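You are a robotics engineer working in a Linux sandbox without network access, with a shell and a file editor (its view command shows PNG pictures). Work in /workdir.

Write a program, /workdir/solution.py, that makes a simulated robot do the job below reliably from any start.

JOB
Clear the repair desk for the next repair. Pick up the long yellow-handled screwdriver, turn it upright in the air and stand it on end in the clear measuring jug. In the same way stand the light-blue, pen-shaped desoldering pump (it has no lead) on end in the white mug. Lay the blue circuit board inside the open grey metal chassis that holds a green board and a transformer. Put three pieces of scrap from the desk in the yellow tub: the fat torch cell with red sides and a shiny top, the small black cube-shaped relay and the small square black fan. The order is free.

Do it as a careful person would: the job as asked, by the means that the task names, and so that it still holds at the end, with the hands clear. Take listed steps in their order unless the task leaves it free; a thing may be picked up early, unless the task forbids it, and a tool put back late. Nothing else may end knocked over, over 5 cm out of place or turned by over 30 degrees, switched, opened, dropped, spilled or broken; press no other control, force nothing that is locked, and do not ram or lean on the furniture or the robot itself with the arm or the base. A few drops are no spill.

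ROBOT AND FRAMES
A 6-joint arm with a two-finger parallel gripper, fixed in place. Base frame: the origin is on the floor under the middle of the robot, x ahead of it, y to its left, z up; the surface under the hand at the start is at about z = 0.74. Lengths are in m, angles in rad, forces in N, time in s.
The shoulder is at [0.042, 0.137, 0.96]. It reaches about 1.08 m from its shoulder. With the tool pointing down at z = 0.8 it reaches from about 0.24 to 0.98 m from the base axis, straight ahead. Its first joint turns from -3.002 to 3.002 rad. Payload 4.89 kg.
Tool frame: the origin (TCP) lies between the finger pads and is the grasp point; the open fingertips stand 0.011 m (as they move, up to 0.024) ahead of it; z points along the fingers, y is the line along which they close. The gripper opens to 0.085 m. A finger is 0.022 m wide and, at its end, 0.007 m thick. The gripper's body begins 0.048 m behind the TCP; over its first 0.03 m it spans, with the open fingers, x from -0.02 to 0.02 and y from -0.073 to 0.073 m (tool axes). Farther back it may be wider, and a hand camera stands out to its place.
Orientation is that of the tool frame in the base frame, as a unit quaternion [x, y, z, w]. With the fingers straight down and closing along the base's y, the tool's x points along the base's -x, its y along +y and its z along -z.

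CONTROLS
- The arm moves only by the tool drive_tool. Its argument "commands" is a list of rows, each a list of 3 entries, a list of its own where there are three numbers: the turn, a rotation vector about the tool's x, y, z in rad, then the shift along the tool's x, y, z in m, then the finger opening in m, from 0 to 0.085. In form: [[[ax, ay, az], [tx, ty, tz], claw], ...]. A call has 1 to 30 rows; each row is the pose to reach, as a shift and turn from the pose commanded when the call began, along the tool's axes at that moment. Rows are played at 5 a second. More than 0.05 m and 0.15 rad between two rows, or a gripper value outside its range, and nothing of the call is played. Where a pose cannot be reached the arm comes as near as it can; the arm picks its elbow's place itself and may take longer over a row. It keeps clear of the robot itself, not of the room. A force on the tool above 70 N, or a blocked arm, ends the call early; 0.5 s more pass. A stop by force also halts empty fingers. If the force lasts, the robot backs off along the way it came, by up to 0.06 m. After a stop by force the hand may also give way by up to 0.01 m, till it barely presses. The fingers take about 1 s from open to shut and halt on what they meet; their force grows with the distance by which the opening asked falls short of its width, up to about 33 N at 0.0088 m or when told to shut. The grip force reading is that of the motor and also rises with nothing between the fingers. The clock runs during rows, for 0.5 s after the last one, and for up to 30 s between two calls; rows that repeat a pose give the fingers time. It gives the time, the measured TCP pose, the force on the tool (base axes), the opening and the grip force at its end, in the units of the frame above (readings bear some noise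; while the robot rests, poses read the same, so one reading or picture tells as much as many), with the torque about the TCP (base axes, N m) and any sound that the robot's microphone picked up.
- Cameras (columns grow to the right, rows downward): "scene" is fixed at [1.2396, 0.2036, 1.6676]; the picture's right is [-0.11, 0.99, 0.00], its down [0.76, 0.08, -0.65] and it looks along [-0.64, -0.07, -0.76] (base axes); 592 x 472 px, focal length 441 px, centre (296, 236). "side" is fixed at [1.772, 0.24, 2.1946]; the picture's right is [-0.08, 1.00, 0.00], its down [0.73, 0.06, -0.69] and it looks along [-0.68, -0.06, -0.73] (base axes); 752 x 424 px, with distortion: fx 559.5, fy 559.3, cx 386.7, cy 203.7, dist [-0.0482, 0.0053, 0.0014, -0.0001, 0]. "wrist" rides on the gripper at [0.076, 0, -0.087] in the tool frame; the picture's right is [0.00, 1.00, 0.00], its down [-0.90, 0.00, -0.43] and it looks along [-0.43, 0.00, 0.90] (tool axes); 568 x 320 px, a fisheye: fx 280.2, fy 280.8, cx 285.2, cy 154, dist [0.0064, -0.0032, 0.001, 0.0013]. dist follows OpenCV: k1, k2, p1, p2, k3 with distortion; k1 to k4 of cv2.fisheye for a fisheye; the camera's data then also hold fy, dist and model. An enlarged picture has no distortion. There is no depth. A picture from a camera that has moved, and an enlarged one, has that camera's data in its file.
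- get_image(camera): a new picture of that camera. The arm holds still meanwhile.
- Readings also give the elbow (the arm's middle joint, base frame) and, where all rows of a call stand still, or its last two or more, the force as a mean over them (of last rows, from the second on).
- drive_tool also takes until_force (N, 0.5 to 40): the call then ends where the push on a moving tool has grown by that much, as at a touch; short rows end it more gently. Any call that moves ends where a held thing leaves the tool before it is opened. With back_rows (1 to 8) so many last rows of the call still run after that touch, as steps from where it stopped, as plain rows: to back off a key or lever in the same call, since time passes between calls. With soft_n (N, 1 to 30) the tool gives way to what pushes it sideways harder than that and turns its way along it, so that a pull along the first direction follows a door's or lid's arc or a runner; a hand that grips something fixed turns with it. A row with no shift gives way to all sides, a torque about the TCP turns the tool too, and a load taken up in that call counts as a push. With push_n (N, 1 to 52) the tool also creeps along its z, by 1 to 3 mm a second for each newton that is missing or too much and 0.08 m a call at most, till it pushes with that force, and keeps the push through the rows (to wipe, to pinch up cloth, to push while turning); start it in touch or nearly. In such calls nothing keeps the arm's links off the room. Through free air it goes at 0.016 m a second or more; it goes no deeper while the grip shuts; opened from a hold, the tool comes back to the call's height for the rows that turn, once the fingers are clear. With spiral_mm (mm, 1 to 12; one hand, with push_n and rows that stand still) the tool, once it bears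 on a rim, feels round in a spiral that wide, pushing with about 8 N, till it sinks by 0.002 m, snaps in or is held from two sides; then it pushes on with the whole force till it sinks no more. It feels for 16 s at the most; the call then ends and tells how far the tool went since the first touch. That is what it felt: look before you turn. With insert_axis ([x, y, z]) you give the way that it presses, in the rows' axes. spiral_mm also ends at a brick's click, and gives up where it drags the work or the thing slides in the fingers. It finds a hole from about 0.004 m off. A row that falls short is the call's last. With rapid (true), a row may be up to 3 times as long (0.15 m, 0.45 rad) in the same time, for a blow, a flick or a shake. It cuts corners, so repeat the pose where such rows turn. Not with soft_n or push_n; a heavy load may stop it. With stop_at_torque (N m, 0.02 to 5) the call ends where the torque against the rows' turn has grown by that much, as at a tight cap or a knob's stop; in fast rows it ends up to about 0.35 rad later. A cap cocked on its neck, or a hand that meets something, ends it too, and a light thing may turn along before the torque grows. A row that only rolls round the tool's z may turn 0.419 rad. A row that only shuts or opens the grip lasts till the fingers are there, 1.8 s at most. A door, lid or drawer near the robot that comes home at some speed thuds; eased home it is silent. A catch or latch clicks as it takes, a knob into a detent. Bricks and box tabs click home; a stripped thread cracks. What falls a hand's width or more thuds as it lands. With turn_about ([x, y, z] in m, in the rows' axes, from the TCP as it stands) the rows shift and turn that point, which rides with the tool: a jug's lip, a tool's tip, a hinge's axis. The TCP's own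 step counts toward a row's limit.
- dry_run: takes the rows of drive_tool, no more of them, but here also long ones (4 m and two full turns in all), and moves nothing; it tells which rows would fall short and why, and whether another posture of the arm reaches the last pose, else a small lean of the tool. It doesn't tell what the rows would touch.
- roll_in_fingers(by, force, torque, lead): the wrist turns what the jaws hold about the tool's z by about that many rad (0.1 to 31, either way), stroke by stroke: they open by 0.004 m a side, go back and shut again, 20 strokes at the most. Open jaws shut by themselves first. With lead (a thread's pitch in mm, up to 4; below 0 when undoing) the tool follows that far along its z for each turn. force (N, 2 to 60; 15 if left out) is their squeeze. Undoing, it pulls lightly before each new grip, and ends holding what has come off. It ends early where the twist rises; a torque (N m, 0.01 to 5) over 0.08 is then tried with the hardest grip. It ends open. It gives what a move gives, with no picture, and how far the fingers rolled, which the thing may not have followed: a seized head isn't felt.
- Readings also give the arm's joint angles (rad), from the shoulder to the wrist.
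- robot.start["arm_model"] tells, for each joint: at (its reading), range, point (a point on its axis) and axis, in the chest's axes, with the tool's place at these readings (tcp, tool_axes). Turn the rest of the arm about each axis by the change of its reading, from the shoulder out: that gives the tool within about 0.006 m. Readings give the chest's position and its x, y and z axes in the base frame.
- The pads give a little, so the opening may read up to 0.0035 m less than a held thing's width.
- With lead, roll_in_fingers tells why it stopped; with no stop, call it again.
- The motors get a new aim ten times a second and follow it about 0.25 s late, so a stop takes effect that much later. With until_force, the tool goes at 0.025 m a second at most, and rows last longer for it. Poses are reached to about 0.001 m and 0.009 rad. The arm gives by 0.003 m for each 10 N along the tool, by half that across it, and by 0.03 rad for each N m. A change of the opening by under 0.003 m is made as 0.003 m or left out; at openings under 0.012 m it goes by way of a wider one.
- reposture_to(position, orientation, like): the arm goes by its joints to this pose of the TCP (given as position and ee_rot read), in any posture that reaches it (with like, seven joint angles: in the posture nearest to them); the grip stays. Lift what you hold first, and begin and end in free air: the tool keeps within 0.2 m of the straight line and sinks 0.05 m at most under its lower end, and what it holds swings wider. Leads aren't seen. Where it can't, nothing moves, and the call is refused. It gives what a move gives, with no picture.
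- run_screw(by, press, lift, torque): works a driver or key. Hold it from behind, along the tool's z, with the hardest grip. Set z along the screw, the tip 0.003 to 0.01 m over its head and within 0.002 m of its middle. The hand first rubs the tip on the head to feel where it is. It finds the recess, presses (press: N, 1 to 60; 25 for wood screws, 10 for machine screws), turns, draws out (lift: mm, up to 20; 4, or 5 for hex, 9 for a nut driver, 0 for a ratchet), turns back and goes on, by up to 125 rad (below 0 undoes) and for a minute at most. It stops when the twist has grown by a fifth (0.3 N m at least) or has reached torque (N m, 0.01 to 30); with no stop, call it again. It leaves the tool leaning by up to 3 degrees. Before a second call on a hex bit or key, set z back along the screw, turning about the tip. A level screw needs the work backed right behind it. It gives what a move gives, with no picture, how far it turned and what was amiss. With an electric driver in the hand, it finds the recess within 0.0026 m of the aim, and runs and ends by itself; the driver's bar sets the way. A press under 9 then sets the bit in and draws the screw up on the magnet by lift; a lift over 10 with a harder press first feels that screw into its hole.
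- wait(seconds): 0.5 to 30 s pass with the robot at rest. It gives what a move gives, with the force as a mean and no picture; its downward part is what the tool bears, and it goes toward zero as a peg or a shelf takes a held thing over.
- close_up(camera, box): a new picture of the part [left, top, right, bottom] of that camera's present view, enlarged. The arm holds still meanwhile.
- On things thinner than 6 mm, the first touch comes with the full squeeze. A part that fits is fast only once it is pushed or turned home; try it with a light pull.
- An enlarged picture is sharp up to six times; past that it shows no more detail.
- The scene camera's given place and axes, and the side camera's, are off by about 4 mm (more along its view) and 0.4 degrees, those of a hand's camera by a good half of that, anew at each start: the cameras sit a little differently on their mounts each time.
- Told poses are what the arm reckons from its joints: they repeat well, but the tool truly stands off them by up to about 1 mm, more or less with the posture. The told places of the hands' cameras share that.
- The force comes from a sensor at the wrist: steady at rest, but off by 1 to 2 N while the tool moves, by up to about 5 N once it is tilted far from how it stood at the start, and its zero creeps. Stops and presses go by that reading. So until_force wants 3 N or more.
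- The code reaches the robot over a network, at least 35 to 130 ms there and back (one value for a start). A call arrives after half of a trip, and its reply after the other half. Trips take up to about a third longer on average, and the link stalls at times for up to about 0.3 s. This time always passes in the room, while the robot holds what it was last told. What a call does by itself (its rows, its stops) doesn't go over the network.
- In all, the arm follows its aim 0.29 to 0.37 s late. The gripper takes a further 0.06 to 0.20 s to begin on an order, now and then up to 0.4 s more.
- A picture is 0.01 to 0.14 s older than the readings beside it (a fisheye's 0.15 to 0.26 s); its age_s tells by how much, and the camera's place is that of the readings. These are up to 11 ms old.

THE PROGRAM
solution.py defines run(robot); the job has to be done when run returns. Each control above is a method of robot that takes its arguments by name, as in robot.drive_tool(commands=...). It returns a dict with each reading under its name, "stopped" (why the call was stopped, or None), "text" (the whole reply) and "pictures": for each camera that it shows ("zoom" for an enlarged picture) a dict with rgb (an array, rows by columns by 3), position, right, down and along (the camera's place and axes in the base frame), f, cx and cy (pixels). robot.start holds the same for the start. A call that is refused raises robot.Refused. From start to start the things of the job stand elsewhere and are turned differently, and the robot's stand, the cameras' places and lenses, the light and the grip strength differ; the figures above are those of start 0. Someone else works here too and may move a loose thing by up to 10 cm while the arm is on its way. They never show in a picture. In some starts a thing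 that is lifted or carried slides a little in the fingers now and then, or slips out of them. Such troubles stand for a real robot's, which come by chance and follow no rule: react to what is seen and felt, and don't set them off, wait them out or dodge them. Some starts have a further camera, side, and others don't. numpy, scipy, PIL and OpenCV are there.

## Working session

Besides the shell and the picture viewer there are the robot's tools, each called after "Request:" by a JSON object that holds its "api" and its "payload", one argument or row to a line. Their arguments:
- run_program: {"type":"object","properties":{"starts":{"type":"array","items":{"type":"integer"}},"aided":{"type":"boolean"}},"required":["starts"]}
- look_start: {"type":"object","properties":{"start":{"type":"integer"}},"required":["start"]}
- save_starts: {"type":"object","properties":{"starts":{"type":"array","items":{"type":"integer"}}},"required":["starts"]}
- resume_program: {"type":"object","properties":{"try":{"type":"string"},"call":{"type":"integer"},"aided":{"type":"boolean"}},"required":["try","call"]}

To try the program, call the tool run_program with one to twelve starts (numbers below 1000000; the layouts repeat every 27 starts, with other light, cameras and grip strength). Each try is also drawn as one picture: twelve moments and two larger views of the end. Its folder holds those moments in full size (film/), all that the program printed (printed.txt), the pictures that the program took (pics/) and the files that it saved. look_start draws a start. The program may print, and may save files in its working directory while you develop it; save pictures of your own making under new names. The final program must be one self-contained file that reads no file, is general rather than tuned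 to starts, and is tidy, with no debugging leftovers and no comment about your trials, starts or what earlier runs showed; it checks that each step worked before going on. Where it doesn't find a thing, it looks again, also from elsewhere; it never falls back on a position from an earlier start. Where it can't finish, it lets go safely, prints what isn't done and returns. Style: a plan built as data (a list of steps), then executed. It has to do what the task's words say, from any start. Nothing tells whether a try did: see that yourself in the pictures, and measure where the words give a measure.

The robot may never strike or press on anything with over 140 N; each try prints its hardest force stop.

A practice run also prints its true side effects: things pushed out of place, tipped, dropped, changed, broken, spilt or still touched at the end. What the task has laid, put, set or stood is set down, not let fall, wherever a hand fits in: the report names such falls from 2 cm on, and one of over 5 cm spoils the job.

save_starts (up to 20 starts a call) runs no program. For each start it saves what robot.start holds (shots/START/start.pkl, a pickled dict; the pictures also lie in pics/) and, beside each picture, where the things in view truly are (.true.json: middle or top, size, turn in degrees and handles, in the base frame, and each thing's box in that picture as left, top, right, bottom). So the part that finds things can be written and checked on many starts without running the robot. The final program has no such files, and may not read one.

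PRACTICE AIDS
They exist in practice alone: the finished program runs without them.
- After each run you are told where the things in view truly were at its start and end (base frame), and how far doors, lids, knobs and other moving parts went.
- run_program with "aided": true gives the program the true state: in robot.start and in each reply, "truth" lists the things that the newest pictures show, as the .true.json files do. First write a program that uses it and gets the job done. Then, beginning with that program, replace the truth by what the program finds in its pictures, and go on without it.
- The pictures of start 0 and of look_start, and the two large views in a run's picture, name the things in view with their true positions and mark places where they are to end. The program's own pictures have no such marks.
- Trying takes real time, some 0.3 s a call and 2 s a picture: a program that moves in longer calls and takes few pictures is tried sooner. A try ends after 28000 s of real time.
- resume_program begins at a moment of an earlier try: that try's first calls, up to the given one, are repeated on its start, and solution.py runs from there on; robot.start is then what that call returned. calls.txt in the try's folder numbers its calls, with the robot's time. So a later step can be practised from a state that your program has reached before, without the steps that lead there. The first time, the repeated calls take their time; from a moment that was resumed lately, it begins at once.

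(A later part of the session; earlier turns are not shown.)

```bash
cd /workdir && wc -l src/*.py && cat build.sh
```

```text
   113 src/a_head.py
    97 src/b_arm.py
    79 src/c_solid.py
   165 src/d_shapes.py
   175 src/e_plan.py
   129 src/g_vision.py
   160 src/h_find.py
   294 src/i_poses.py
   113 src/i_zhand.py
   202 src/j_look.py
   266 src/k_work.py
    26 src/probe_lib.py
    22 src/x_creep.py
     1 src/x_frames.py
    19 src/x_grip.py
     7 src/x_handpic.py
    50 src/x_probe.py
    36 src/x_survey.py
    29 src/x_touch.py
    23 src/z_dev.py
  2006 total
#!/bin/bash
# ./build.sh -> dev build (lib.py + solution.py);  ./build.sh final -> solution.py without DEV lines
cd /workdir; cat src/[a-n]_*.py src/z_dev.py > lib.py
if [ "$1" = final ]; then cat src/[a-n]_*.py | grep -v '# DEV$' > solution.py; else cp lib.py solution.py; fi
python3 -c "import solution"
```

```bash
cd /workdir && cat src/a_head.py src/b_arm.py src/c_solid.py
```

```text
"""Clear the repair desk: find each thing in the pictures, carry it clear of the room and set it down in its place."""
from contextlib import contextmanager, suppress
from copy import copy
from dataclasses import dataclass, field
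from functools import cached_property, partial
from operator import itemgetter

import cv2
import numpy as np
from scipy import ndimage
from scipy.spatial.transform import Rotation

DESK = 0.74
HIGH = 1.25
UP = np.array([0.0, 0.0, 1.0])
OPEN = 0.085
GRID = 0.005
RANDOM = np.random.default_rng(0)


class Setback(Exception):
    """A step did not go as it should; it may be tried again."""


class Blocked(Setback):
    """There is no clear way to a posture."""


class Missing(Setback):
    """A thing is not seen, from near by or anywhere on the desk."""


# ---------------------------------------------------------------- poses (4 x 4 matrices, or stacks of them)

def pose(position=(0, 0, 0), axes=np.eye(3)):
    position, axes = np.asarray(position, float), np.asarray(axes, float)
    out = np.zeros(np.broadcast_shapes(position.shape[:-1], axes.shape[:-2]) + (4, 4))
    out[..., :3, :3], out[..., :3, 3], out[..., 3, 3] = axes, position, 1
    return out


def turn(axis, angle):
    """The pose that turns by angle about 'x', 'y' or 'z'."""
    vectors = np.multiply.outer(angle, np.eye(3)['xyz'.index(axis)])
    return pose(axes=Rotation.from_rotvec(vectors.reshape(-1, 3)).as_matrix().reshape(np.shape(angle) + (3, 3)))


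def at(x, y, z=0.0):
    return pose(np.stack(np.broadcast_arrays(x, y, z), -1))


def twisted(vectors):
    return pose(axes=Rotation.from_rotvec(vectors).as_matrix())


def on_desk(x, y, yaw=0.0):
    return at(x, y, DESK) @ turn('z', yaw)


def inverse(frame):
    back = np.swapaxes(frame[..., :3, :3], -1, -2)
    return pose(-(back @ frame[..., :3, 3:])[..., 0], back)


def rotated(frame, vectors):
    return np.asarray(vectors, float) @ np.swapaxes(frame[..., :3, :3], -1, -2)


def placed(frame, points):
    origin = frame[..., :3, 3]
    return rotated(frame, points) + (origin if np.ndim(points) == 1 else origin[..., None, :])


def length(vectors):
    return np.sqrt(np.einsum('...i,...i', vectors, vectors))


def apart(frame, other):
    return length(frame[..., :3, 3] - other[..., :3, 3])


def unit(vectors):
    vectors = np.asarray(vectors, float)
    return vectors / np.maximum(length(vectors), 1e-9)[..., None]


def turn_vector(frame):
    return Rotation.from_matrix(frame[..., :3, :3]).as_rotvec()


def between(start, end, count):
    """Poses on the straight way from start (left out) to end."""
    change, share = inverse(start) @ end, np.arange(1, count + 1)[:, None] / count
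    return start @ pose(share * change[:3, 3]) @ twisted(share * turn_vector(change))


def ramp(values, zero, one):
    return np.clip((values - zero) / (one - zero), 0, 1)


def mean_of(values, weights):
    return (values * weights).sum(-1) / (weights.sum(-1) + 1e-12)


def combinations(*choices):
    """Every combination of the choices, one flat array for each."""
    return [axis.ravel() for axis in np.meshgrid(*choices, indexing='ij')]


def round_angles(count):
    return np.arange(count) * 2 * np.pi / count


# ---------------------------------------------------------------- the arm's geometry

SHOULDER = np.array([0.06, 0.0, 0.96])
UPPER_ARM, FOREARM, SIDE_STEP, WRIST_LINK, TOOL = 0.425, 0.392, 0.134, 0.1, 0.242
JOINT_LOW = np.array([-2.9, -1.5, 0.12, -1.08, -2.85, -3.0])
JOINT_HIGH = np.array([2.9, 1.85, 2.78, 4.7, 2.85, 3.0])
CAMERA = pose([0.076, 0, -0.087], np.array([[0, 1, 0], [-0.9026, 0, -0.4304], [-0.4304, 0, 0.9026]]).T)
PALM = (0.023, 0, -0.048)


def arm_plane(base_angle):
    c, s = np.cos(base_angle), np.sin(base_angle)
    return np.stack([c, s, 0 * c], -1), np.stack([-s, c, 0 * c], -1)


def skeleton(joints):
    """The tool's pose, the elbow, the wrist, the wrist link's direction and the side of the arm's plane."""
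    ahead, side = arm_plane(joints[..., 0])
    lift, bend, pitch, swing, roll = (joints[..., k, None] for k in range(1, 6))
    elbow = SHOULDER + UPPER_ARM * (np.sin(lift) * ahead + np.cos(lift) * UP)
    wrist = elbow + FOREARM * (np.sin(lift + bend) * ahead + np.cos(lift + bend) * UP)
    link = np.cos(lift + bend - pitch) * ahead - np.sin(lift + bend - pitch) * UP
    z = np.sin(swing) * np.cross(side, link) + np.cos(swing) * side
    x = -np.cos(roll) * link - np.sin(roll) * np.cross(z, link)
    tool = pose(wrist + SIDE_STEP * side + WRIST_LINK * link + TOOL * z, np.stack([x, np.cross(z, x), z], -1))
    return tool, elbow, wrist, link, side


def tool_pose(joints):
    return skeleton(joints)[0]


def joints_for(tool, flip=1):
    """Joint angles that give the tool's pose, with the wrist link outward (flip 1) or inward; NaN where none do."""
    x, z = tool[..., :3, 0], tool[..., :3, 2]
    centre = tool[..., :3, 3] - TOOL * z - SHOULDER
    with np.errstate(invalid='ignore', divide='ignore'):
        base = np.arctan2(centre[..., 1], centre[..., 0]) - np.arcsin(SIDE_STEP / length(centre[..., :2]))
        ahead, side = arm_plane(base)
        swing = flip * np.arccos((z * side).sum(-1))
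        link = np.cross(z, side) / np.sin(swing)[..., None]
        roll = np.arctan2(-(x * np.cross(z, link)).sum(-1), -(x * link).sum(-1))
        wrist = centre - WRIST_LINK * link
        out, high = (wrist * ahead).sum(-1), wrist[..., 2]
        bend = np.arccos((out ** 2 + high ** 2 - UPPER_ARM ** 2 - FOREARM ** 2) / (2 * UPPER_ARM * FOREARM))
        lift = np.arctan2(out, high) - np.arctan2(FOREARM * np.sin(bend), UPPER_ARM + FOREARM * np.cos(bend))
        pitch = (lift + bend - np.arctan2(-link[..., 2], (link * ahead).sum(-1)) + 1.3) % (2 * np.pi) - 1.3
        joints = np.stack([base, lift, bend, pitch, swing, roll], -1)
        allowed = np.all((joints > JOINT_LOW) & (joints < JOINT_HIGH), -1) & (np.abs(swing) > 0.3)
    return np.where(allowed[..., None], joints, np.nan)


def finger_swing(width):
    return np.arcsin((width / 2 - 0.0055) / 0.0575)


def fingertip(width):
    """How far the fingertips stand ahead of the TCP at this opening."""
    return 0.0575 * np.cos(finger_swing(width)) - 0.033


def beads(start, end, radius, count):
    """A row of spheres (x, y, z, radius); the last axis but one runs along the row."""
    centres = np.moveaxis(np.linspace(start, end, count), 0, -2)
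    return np.concatenate([centres, np.full(centres.shape[:-1] + (1,), radius)], -1)


def hand_spheres(width):
    """The gripper with its finger links and its camera, in the tool's frame."""
    swing, tip, pad = finger_swing(width), fingertip(width), width / 2
    knuckle = (0.0306 + 0.0317 * np.cos(0.58 - swing), -0.0835 + 0.0317 * np.sin(0.58 - swing))
    parts = []
    for x in (-1, 0, 1):
        parts += [beads((0.0075 * x, pad + 0.0035, tip - 0.0035), (0.0075 * x, pad + 0.0035, tip - 0.032), 0.004, 5),
                  beads((0.008 * x, pad + 0.0257, tip - 0.051), (0.008 * x, *knuckle), 0.0065, 7)]
    for x in (-1, 1):
        parts += [beads((0.012 * x, pad + 0.009, tip - 0.045), (0.012 * x, 0.0132, -0.07), 0.008, 4),
                  beads((0.016 * x, 0.016, -0.078), (0.016 * x, 0.016, -0.095), 0.021, 2)]
    parts += [beads((0, pad + 0.007, tip - 0.013), (0, pad + 0.007, tip - 0.035), 0.007, 3),
              beads((0.08, 0.008, -0.092), (0.085, 0.008, -0.1), 0.019, 2),
              beads((-0.045, 0.008, -0.088), (-0.045, 0.008, -0.105), 0.016, 2)]
    half = np.concatenate(parts)
    return np.concatenate([half, half * (1, -1, 1, 1), beads((0, 0, -0.115), (0, 0, -0.265), 0.043, 7),
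                           beads((0.05, 0, -0.11), (0.062, 0, -0.104), 0.009, 2)])


def link_spheres(joints):
    """Spheres round the upper arm (the first 12), the forearm (the next 12) and the wrist."""
    _, elbow, wrist, link, side = skeleton(joints)
    bend = wrist + SIDE_STEP * side
    return np.concatenate([beads(SHOULDER + 0.138 * side, elbow + 0.138 * side, 0.06, 10),
                           beads(elbow + 0.07 * side, elbow + 0.01 * side, 0.06, 2),
                           beads(elbow + 0.007 * side, wrist + 0.007 * side, 0.066, 12),
                           beads(wrist - 0.015 * side, bend, 0.048, 6),
                           beads(bend - 0.022 * link, bend + 0.075 * link, 0.048, 4)], -2)


# ---------------------------------------------------------------- solids

COLOURS = [None, 'yellow', 'wood', 'green', 'cyan', 'blue', 'red', 'slate', 'black', 'white', 'print']


@dataclass
class Part:
    """A box, cylinder or cone about its own z: half sizes at its foot and top, with rounded corners."""
    foot: tuple
    span: tuple
    colour: str = None
    top: tuple = None
    rounding: float = 0.0
    wall: float = 0.0
    frame: np.ndarray = field(default_factory=pose)
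    lid: str = None
    weight: float = 1.0

    def __post_init__(self):
        self.foot = np.broadcast_to(self.foot, 2).astype(float)
        self.top = self.foot if self.top is None else np.broadcast_to(self.top, 2).astype(float)

    def distance(self, points):
        """Distance from points, given in the frame of the thing that this is part of."""
        local = placed(inverse(self.frame), points)
        height, (low, high) = local[..., 2], self.span
        half = self.foot + np.clip((height - low) / (high - low), 0, 1)[..., None] * (self.top - self.foot)
        if self.rounding == 1:
            scaled = (np.abs(local[..., :2]) + 1e-6) / half
            across = length(scaled) * (length(scaled) - 1) / length(scaled / half)
        else:
            corner = self.rounding * self.top.min()
            beyond = np.abs(local[..., :2]) - half + corner
            across = corner_distance(beyond[..., 0], beyond[..., 1]) - corner
        along = np.maximum(low - height, height - high)
        if not self.wall:
            return corner_distance(across, along)
        return corner_distance(np.abs(across + self.wall / 2) - self.wall / 2, along)

    def outline(self):
        """The corner points round the foot and round the top."""
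        quarter, share = combinations(np.arange(4), (np.arange(5) + 0.5) / 5 if self.rounding else [0.5])
        angle = (quarter + share) * np.pi / 2
        way = np.stack([np.cos(angle), np.sin(angle)], -1)
        rings = []
        for half, height in zip((self.foot, self.top), self.span):
            corner = self.rounding * half
            rings.append(placed(self.frame, np.c_[np.sign(way) * (half - corner) + corner * way, 0 * angle + height]))
        return rings

    def samples(self):
        """Edge samples (point, run, the normals of both faces, crease, colour) and face samples (point, area, colour)."""
        foot, top = self.outline()
        up, middle = self.frame[:3, 2], top.mean(0)
        colour, lid = COLOURS.index(self.colour), COLOURS.index(self.lid or self.colour)
        next_foot, next_top = np.roll(foot, -1, 0), np.roll(top, -1, 0)
        areas = np.cross(next_top - foot, top - next_foot) / 2
        edges, faces = [], []
        for k, side in enumerate(unit(areas)):
            for a, b, other, crease in ((top[k], next_top[k], up, 1.0 if self.wall else 0.4),
                                        (foot[k], next_foot[k], -up, 0.4),
                                        (foot[k], top[k], unit(areas[k - 1]), 0.0 if self.rounding else 0.2)):
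                count = int(np.clip(np.sqrt(length(b - a) / 0.002), 1, 16))
                edges += [(a + (b - a) * (n + 0.5) / count, self.weight * (b - a) / count, side, other, crease, colour)
                          for n in range(count)]
            steps = (0.14, 0.5, 0.86)
            columns = steps if length(next_top[k] - top[k]) > 0.015 else (0.5,)
            wedge, share = np.cross(top[k] - middle, next_top[k] - middle) / 2, self.weight / 3 / len(columns)
            for across, step in zip(*combinations(columns, steps)):
                low, high = foot[k] + across * (next_foot[k] - foot[k]), top[k] + across * (next_top[k] - top[k])
                faces += [(low + step * (high - low), share * areas[k], colour),
                          (middle + np.sqrt(step) * (high - middle), share * wedge, lid)]
        return edges, [face for face in faces if face[2]]


def corner_distance(a, b):
    return np.hypot(np.maximum(a, 0), np.maximum(b, 0)) + np.minimum(np.maximum(a, b), 0)
```

```bash
cd /workdir && cat src/d_shapes.py src/e_plan.py
```

```text
@dataclass
class Grip:
    """A way to hold a thing: the point between the pads, the width there and the hand's turns about the thing's z."""
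    spot: tuple
    width: float
    yaws: tuple = (0.0,)
    lowest: float = 0.004
    pitch: float = 0.0
    cost: float = 0.0


class Shape:
    """A thing as a set of parts, the first of them its main body, with grips to carry it by and to slide it by.

    sure is the score from which one view of it is enough; a container has the height of its floor.
    """

    def __init__(self, *parts, symmetry=1, clear=False, sure=0.54, floor=0.0, grips=(), slides=()):
        self.parts, self.symmetry, self.clear, self.sure, self.floor = parts, symmetry, clear, sure, floor
        self.grips, self.slides = grips, slides
        self.corners = np.concatenate([np.concatenate(part.outline()) for part in parts])
        self.middle = (self.corners.min(0) + self.corners.max(0)) / 2
        self.half = np.ptp(self.corners, axis=0) / 2
        self.radius = length(self.half)
        edges, faces, drawn = [], [(np.zeros(3), np.zeros(3), 0)], [part for part in parts if part.weight]
        for part in drawn:
            own_edges, own_faces = part.samples()
            beside = np.array([point + 0.001 * second for point, _, _, second, _, _ in own_edges])
            gaps = np.min([other.distance(beside) for other in drawn], 0)
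            edges += [edge for edge, gap in zip(own_edges, gaps) if gap > 0.0007 and part.lid != 'print']
            faces += own_faces
        self.edges, self.faces = ([np.array(column) for column in zip(*rows)] for rows in (edges, faces))

    @cached_property
    def rim(self):
        """The top edge of the main body alone."""
        rim = Shape(self.parts[0])
        rim.edges = [column[rim.edges[3][:, 2] > 0.99] for column in rim.edges]
        return rim

    @cached_property
    def skin(self):
        """Points, about 8 mm apart, along all edges."""
        rings = [part.outline() for part in self.parts]
        points = np.concatenate([np.linspace(a, b, 30).reshape(-1, 3) for foot, top in rings
                                 for a, b in ((foot, np.roll(foot, 1, 0)), (top, np.roll(top, 1, 0)), (foot, top))])
        return points[np.unique(np.round(points / 0.008), axis=0, return_index=True)[1]]


def lying(height):
    """The frame of a round part that lies along x."""
    return at(0, 0, height) @ turn('y', np.pi / 2)


def pressed(height):
    """The grip that only presses on a thing's top."""
    return (Grip((0, 0, height + 0.003), 0.0, ANY_YAW, lowest=height - 0.003),)


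def by_rim(radius, height):
    """Grips on the wall of a round vessel, away from its handle."""
    return [Grip((radius * np.cos(way), radius * np.sin(way), height - 0.008), 0.004, (way + np.pi / 2,), height - 0.02)
            for way in np.radians((-120, -60, 60, 120))]


ACROSS, ANY_YAW = (np.pi / 2,), round_angles(24)[:12]
SHAPES = {
    'lamp': Shape(
        Part(0.066, (0.245, 0.277), 'yellow', top=0.0625, rounding=1),
        Part(0.0625, (0.277, 0.303), 'yellow', top=0.051, rounding=1),
        Part(0.051, (0.303, 0.329), 'yellow', top=0.035, rounding=1),
        Part(0.035, (0.329, 0.394), 'yellow', top=0.027, rounding=1),
        Part(0.06, (0.245, 0.33), rounding=1, weight=0),
        Part(0.012, (0.394, 0.43), rounding=1, weight=0),
        Part((0.035, 0.03), (0.03, 0.36), top=(0.09, 0.13), frame=lying(0.365), weight=0), symmetry=0),
    'steam cleaner': Shape(
        Part((0.097, 0.067), (0, 0.25), 'slate', top=(0.083, 0.057), rounding=1),
        Part((0.083, 0.057), (0.25, 0.322), 'slate', top=(0.05, 0.035), rounding=1),
        Part((0.028, 0.07), (0.04, 0.2), weight=0),
        Part((0.035, 0.018), (0.06, 0.3), frame=at(0.11, 0), weight=0), symmetry=2),
    'cabinet': Shape(
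        Part((0.15, 0.0665), (0, 0.304), 'wood'),
        Part((0.327, 0.0665), (0, 0.304), 'wood', frame=at(0.477, 0), weight=0.25),
        *[Part(half, (0, 0.001), lid=colour, frame=at(x, 0.0665, z) @ turn('x', -np.pi / 2), weight=weight)
          for half, colour, x, z, weight in (((0.09, 0.065), 'yellow', -0.047, 0.218, 2),
                                             ((0.075, 0.017), 'white', -0.05, 0.102, 1))],
        Part((0.45, 0.085), (0.14, 0.34), frame=at(0.327, 0), weight=0)),
    'tub': Shape(
        Part((0.062, 0.047), (0, 0.08), 'yellow', top=(0.065, 0.05), rounding=0.2, wall=0.003),
        symmetry=2, floor=0.004,
        slides=[Grip((side * x, side * y, 0.072), 0.003, (yaw,), lowest=0.06)
                for x, y, yaw in ((0.0635, 0, np.pi / 2), (0, 0.0485, 0)) for side in (-1, 1)]),
    'chassis': Shape(
        Part((0.065, 0.06), (0.008, 0.01), 'green', frame=at(-0.05, -0.018)),
        Part((0.0015, 0.1), (0, 0.047), 'slate', frame=at(-0.1285, 0)),
        Part((0.0015, 0.1), (0, 0.047), 'slate', frame=at(0.1285, 0)),
        Part((0.127, 0.003), (0, 0.047), 'slate', frame=at(0, 0.096)),
        Part((0.035, 0.0145), (0.004, 0.064), 'slate', frame=at(0.074, 0.032)),
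        Part((0.024, 0.031), (0.012, 0.052), frame=at(0.073, 0.031), weight=0),
        Part((0.049, 0.02), (0, 0.008), frame=at(0.074, 0.032), weight=0),
        Part((0.055, 0.04), (0.01, 0.024), frame=at(-0.051, -0.017), weight=0),
        *[Part(0.0045, (0, 0.04), 'slate', frame=at(x, -0.094)) for x in (-0.11, -0.06, 0.018, 0.097)], floor=0.003),
    'mug': Shape(
        Part(0.038, (0, 0.095), top=0.039, rounding=1, wall=0.004),
        Part(0.035, (0.094, 0.095), rounding=1, wall=0.0001, weight=0.5),
        Part((0.004, 0.007), (0.034, 0.066), frame=at(0.071, 0)),
        Part((0.015, 0.007), (0.072, 0.08), frame=at(0.054, 0), weight=3),
        Part((0.02, 0.008), (0.018, 0.083), frame=at(0.057, 0), weight=0),
        sure=0.45, floor=0.007, slides=by_rim(0.037, 0.095)),
    'jug': Shape(
        Part(0.047, (0, 0.145), top=0.059, rounding=1, wall=0.003),
        Part(0.045, (0.001, 0.004), rounding=1, wall=0.0001),
        Part((0.006, 0.011), (0.026, 0.135), frame=at(0.094, 0)),
        Part((0.02, 0.011), (0.125, 0.138), frame=at(0.077, 0)),
        Part((0.002, 0.004), (0.11, 0.145), top=(0.008, 0.02), frame=at(-0.063, 0), weight=0),
        clear=True, sure=0.45, floor=0.004, slides=by_rim(0.057, 0.145)),
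    'board': Shape(
        Part((0.0405, 0.034), (0, 0.002), 'blue'),
        Part((0.007, 0.009), (0.002, 0.015), 'slate', frame=at(0.027, 0.014)),
        Part((0.0025, 0.0085), (0.002, 0.012), lid='white', frame=at(-0.0285, -0.001), weight=2),
        Part((0.0345, 0.029), (0.002, 0.015), weight=0),
        grips=(Grip((0, 0, 0.009), 0.058), Grip((0, 0, 0.009), 0.069, ACROSS, cost=0.3)), slides=pressed(0.015)),
    'fan': Shape(
        Part(0.029, (0, 0.02), 'black', rounding=1),
        Part(0.009, (0.018, 0.0205), lid='white', rounding=1, weight=3),
        *[Part(0.004, (0, 0.02), 'black', frame=at(x, y)) for x in (-0.026, 0.026) for y in (-0.026, 0.026)],
        symmetry=4, grips=(Grip((0, 0, 0.014), 0.059, (0.0, np.pi / 2), lowest=0.009),), slides=pressed(0.02)),
    'relay': Shape(
        Part((0.0145, 0.011), (0, 0.024), 'black', lid='slate'),
        Part((0.009, 0.0055), (0.023, 0.024), lid='print', weight=3),
        Part((0.022, 0.002), (0.002, 0.004), weight=0), symmetry=2, sure=0.57,
        grips=(Grip((0, 0, 0.015), 0.022, lowest=0.007), Grip((0, 0, 0.015), 0.029, ACROSS, lowest=0.008, cost=0.1)),
        slides=(Grip((0, 0, 0.015), 0.03, ANY_YAW, lowest=0.007),)),
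    'cell': Shape(
        Part(0.0165, (0, 0.0585), 'red', lid='white', rounding=1),
        Part(0.0045, (0.0585, 0.0615), rounding=1), symmetry=0,
        grips=(Grip((0, 0, 0.047), 0.033, round_angles(16)[:8], lowest=0.033),)),
    'screwdriver': Shape(
        Part(0.0113, (-0.101, -0.01), 'yellow', rounding=1, frame=lying(0.0105)),
        Part(0.003, (-0.01, 0.101), rounding=1, frame=lying(0.0105)),
        grips=[Grip((x - 0.079, 0, 0.0105), 0.023, lowest=0.003, pitch=0.8, cost=20 * x) for x in (0, 0.02)],
        slides=(Grip((-0.025, 0, 0.0105), 0.023, lowest=0.003), Grip((0.03, 0, 0.0105), 0.006, lowest=0.002)),
        sure=0.62),
    'pump': Shape(
        Part(0.0095, (-0.06, 0.06), 'cyan', rounding=1, frame=lying(0.0095)),
        Part(0.005, (-0.09, -0.06), 'black', rounding=1, frame=lying(0.0095)),
        Part(0.003, (0.06, 0.09), 'white', rounding=1, frame=lying(0.0095)),
        grips=[Grip((x - 0.04, 0, 0.0095), 0.019, lowest=0.003, pitch=0.8, cost=20 * x) for x in (0, 0.02)],
        slides=[Grip((x, 0, 0.0095), 0.019, lowest=0.003) for x in (0.0, 0.045)], sure=0.6),
}
FIXTURES = ('lamp', 'steam cleaner', 'cabinet')
VESSELS = ('jug', 'mug')
FLAT = ('board', 'fan', 'relay')
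LOOSE = ('tub', 'chassis', 'mug', 'screwdriver', 'pump', 'jug', 'board', 'cell', 'fan', 'relay')
TOPPLED = {
    'cell': [Shape(Part(0.0165, (-0.03, 0.03), 'red', lid='white', rounding=1, frame=lying(0.0165)), symmetry=2,
                   grips=(Grip((0, 0, 0.0165), 0.033, lowest=0.009),))],
    'relay': [Shape(Part((0.0145, 0.0115), (0, 0.023), 'black', lid='slate'), symmetry=2, grips=SHAPES['relay'].grips[:1])],
    'board': [Shape(Part((0.0405, 0.034), (0.013, 0.015), 'blue'), Part((0.0345, 0.029), (0, 0.013), weight=0),
                    symmetry=2, grips=(Grip((0, 0, 0.013), 0.068),))],
}
PADS = Shape(*[Part((0.011, 0.0185), span, rounding=0.23, frame=at(0, 0, fingertip(OPEN) - 0.0185) @ turn('x', side))
               for side in (-np.pi / 2, np.pi / 2) for span in ((0.0425, 0.0441), (0.0441, 0.0492))])


# ---------------------------------------------------------------- keeping clear

FAR = 0.06
CRUISE = DESK + 0.18
STAND = [Part((0.145, 0.175), (0.7, 0.8), frame=pose((0.015, -0.045, 0))),
         Part(0.07, (0.8, 1.03), rounding=1, frame=pose((0.06, 0, 0)))]
MAST = Part(0.035, (0.8, 2.5), rounding=1, frame=pose((-0.09, -0.17, 0)))


class Room:
    """What is known of the desk: where each thing stands, and the low clutter between them."""

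    def __init__(self):
        self.shapes, self.where, self.at_first, self.inside, self.upset = dict(SHAPES), {}, {}, {}, set()
        self.desk = self.clutter = None

    def solids(self, without=()):
        return [(self.shapes[name], frame) for name, frame in self.where.items() if name not in without]

    def in_front(self, name, eye):
        """The solids that stand between the eye and a thing."""
        rays = np.linspace(placed(self.where[name], self.shapes[name].corners), eye, 40).reshape(-1, 3)
        return [(shape, frame) for shape, frame in self.solids((name, *self.contents(name)))
                if np.all(np.abs(placed(inverse(frame), rays) - shape.middle) < shape.half, 1).any()
                and not (shape.floor and name in self.upset)]

    def contents(self, name):
        return [thing for thing, container in self.inside.items() if container == name]

    def move(self, name, frame):
        """Note a thing's new place, turned as little as its symmetry allows; what is in it goes along."""
        old = self.where.get(name, frame)
        alike = frame @ turn('z', round_angles(max(1, self.shapes[name].symmetry)))
        self.where[name] = alike[np.argmax(alike[:, :3, 0] @ old[:3, 0])]
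        for thing in self.contents(name):
            self.where[thing] = self.where[name] @ inverse(old) @ self.where[thing]

    def supposing(self, name, frame):
        """The room as it would be with a thing at another place."""
        room = copy(self)
        room.where = dict(self.where)
        room.move(name, frame)
        return room

    def distance(self, points, radii=0.0, without=()):
        """Distance from spheres to the nearest thing or clutter, up to FAR."""
        radii = np.broadcast_to(radii, points.shape[:-1]).ravel()
        flat = points.reshape(-1, 3)
        gaps = np.full(len(flat), FAR)
        for shape, frame in self.solids(without):
            local = placed(inverse(frame), flat)
            near = np.flatnonzero(np.all(np.abs(local - shape.middle) < shape.half + (radii + gaps)[:, None], 1))
            for part in shape.parts if len(near) else ():
                gaps[near] = np.minimum(gaps[near], part.distance(local[near]) - radii[near])
        if self.clutter is not None and 'clutter' not in without:
            gaps = np.minimum(gaps, self.clutter.distance(flat) - radii)
        return gaps.reshape(points.shape[:-1])

    def peril(self, points):
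        """How bad a fall from each point would be: from high up, near the desk's edge or into a vessel."""
        harm = 3 * ramp(points[:, 2], CRUISE, CRUISE + 0.4) + 6 * ramp(self.desk.overhang(points), -0.12, 0.02)
        for name in set(VESSELS) & set(self.where):
            harm += 5 * ramp(length((points - self.where[name][:3, 3])[:, :2]) - SHAPES[name].half[1], 0.04, 0)
        return harm

    def clearance(self, joints, hand, without=(), on_purpose=False):
        """The least gap for each posture; on_purpose lets the fingers and their load come down to the desk."""
        joints = np.atleast_2d(joints)
        least = np.full(len(joints), -1.0)
        valid = ~np.isnan(joints[:, 0])
        if valid.any():
            body = body_spheres(joints[valid], hand)
            centres, radii = body[..., :3], body[..., 3]
            gaps = np.minimum(self.distance(centres, radii, without), MAST.distance(centres) - radii)
            over_desk = np.where(on_purpose & (radii < 0.015), FAR, centres[..., 2] - radii - DESK)
            least[valid] = np.minimum(np.minimum(gaps, over_desk).min(1), own_clearance(body, len(hand)))
        return least


def body_spheres(joints, hand):
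    """The arm's spheres followed by those of the hand, in the base frame."""
    centres = placed(tool_pose(joints), hand[:, :3])
    radii = np.broadcast_to(hand[:, 3:], centres.shape[:-1] + (1,))
    return np.concatenate([link_spheres(joints), np.concatenate([centres, radii], -1)], -2)


def own_clearance(body, hand_count):
    """The least gap from the hand and wrist to the robot's stand, upper arm and forearm."""
    def gap(a, b):
        squares = (a[..., :3] ** 2).sum(-1)[:, :, None] + (b[..., :3] ** 2).sum(-1)[:, None]
        spans = np.sqrt(np.maximum(squares - 2 * a[..., :3] @ np.swapaxes(b[..., :3], 1, 2), 0))
        return (spans - a[:, :, None, 3] - b[:, None, :, 3]).min((1, 2))

    outer, hand = body[:, 24::2], body[:, -hand_count::2]
    gaps = [(part.distance(outer[..., :3]) - outer[..., 3]).min(1) - 0.015 for part in STAND]
    return np.min(gaps + [gap(outer, body[:, :10]) - 0.01, gap(hand, body[:, 12:24]) + 0.02], 0)


def joint_line(start, end, step=0.012):
    """Postures from start (left out) to end, about step apart at the hand."""
    return np.linspace(start, end, int(np.ceil(joint_span(start, end) / step)) + 2)[1:]


def joint_span(start, end):
    return length((end - start) * (0.8, 0.8, 0.55, 0.3, 0.3, 0.15))


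def burden(room, route, hand, loaded):
    """The cost of a route: its length and bends, its low stretches and, with a load, those where a fall does harm."""
    line = np.concatenate([route[:1]] + [joint_line(a, b, 0.04) for a, b in zip(route, route[1:])])
    tools = tool_pose(line)
    dearness = 1 + 3 * ramp(placed(tools, hand[::7, :3])[..., 2].min(1), CRUISE, CRUISE - 0.1)
    if loaded:
        dearness += room.peril(tools[:, :3, 3])
    return joint_span(line[:-1], line[1:]) @ dearness[1:] + 0.1 * len(route)


def find_route(room, start, goal, hand, loaded):
    """Postures from start to goal, high over the loose things, whose straight joint-space links keep clear; or None."""
    ends = np.array([start, goal])
    at_ends = room.clearance(ends, hand)

    def free_part(a, b, margin):
        line = joint_line(a, b)
        eased = np.minimum(0.8 * at_ends, at_ends - 0.002) + 0.06 * joint_span(ends, line[:, None])
        clear = room.clearance(line, hand) > np.minimum(margin, eased.min(1))
        return (line, True) if clear.all() else (line[:max(0, np.argmin(clear) - 1)], False)

    def wander(node):
        tool = tool_pose(node)
        shift = RANDOM.normal(0, 0.06, 3) + 0.2 * RANDOM.random(2) ** 2 @ (UP, -tool[:3, 2])
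        return joints_for(pose(shift) @ tool @ twisted(RANDOM.normal(0, RANDOM.choice([0.1, 0.3]), 3)))

    def raised(node):
        tool = tool_pose(node)
        rise, inward = CRUISE - placed(tool, hand[:, :3])[:, 2].min(), unit((SHOULDER - tool[:3, 3]) * (1, 1, 0))
        if rise > 0.02 and length(np.diff(tool_pose(ends)[:, :2, 3], axis=0)) > 0.12:
            for lifted in joints_for(pose(rise * (UP + np.outer((0, 0.5, 1), inward))) @ tool):
                if lifted[2] > 0.35 and free_part(node, lifted, 0.035)[1]:
                    return lifted
        return node

    def grow(margin, tries):
        trees = [[[first]], [[last]]]
        for k in range(tries):
            tree, other = trees[k % 2], trees[1 - k % 2]
            branch = tree[RANDOM.integers(len(tree))]
            target = wander(branch[-1]) if RANDOM.random() < 0.75 else other[RANDOM.integers(len(other))][-1]
            line = [] if np.isnan(target[0]) else free_part(branch[-1], target, margin)[0]
            if len(line) > 1:
                tree.append(branch + [line[-1]])
                nearest = min(other, key=lambda b: joint_span(b[-1], line[-1]) * RANDOM.uniform(0.5, 1))
                if free_part(line[-1], nearest[-1], margin)[1]:
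                    return (tree[-1] + nearest[::-1])[::1 - 2 * (k % 2)]
        return None

    def improve(route, margin):
        least = burden(room, route, hand, loaded)
        for _ in range(100 * (len(route) - 2) + 250 * loaded):
            i, j = np.sort(RANDOM.choice(len(route), 2, replace=False))
            noise = RANDOM.normal(0, 0.3, 6) * RANDOM.random() ** 2
            node = joints_for(tool_pose(RANDOM.dirichlet([0.7] * (j + 1 - i)) @ route[i:j + 1] + noise))
            part = [route[i], *[node] * bool(RANDOM.random() < 0.8 and not np.isnan(node[0])), route[j]]
            cost = burden(room, route[:i] + part + route[j + 1:], hand, loaded)
            if cost < least - 0.02 and all(free_part(a, b, margin)[1] for a, b in zip(part, part[1:])):
                route, least = route[:i] + part + route[j + 1:], cost
        return route

    first, last = raised(start), raised(goal)
    for margin, tries in ((0.035, 120), (0.02, 200), (0.008, 400), (0.003, 600)):
        route = [first, last] if free_part(first, last, margin)[1] else grow(margin, tries)
        if route:
            return [start] * (first is not start) + improve(route, margin) + [goal] * (last is not goal)
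    return None
```

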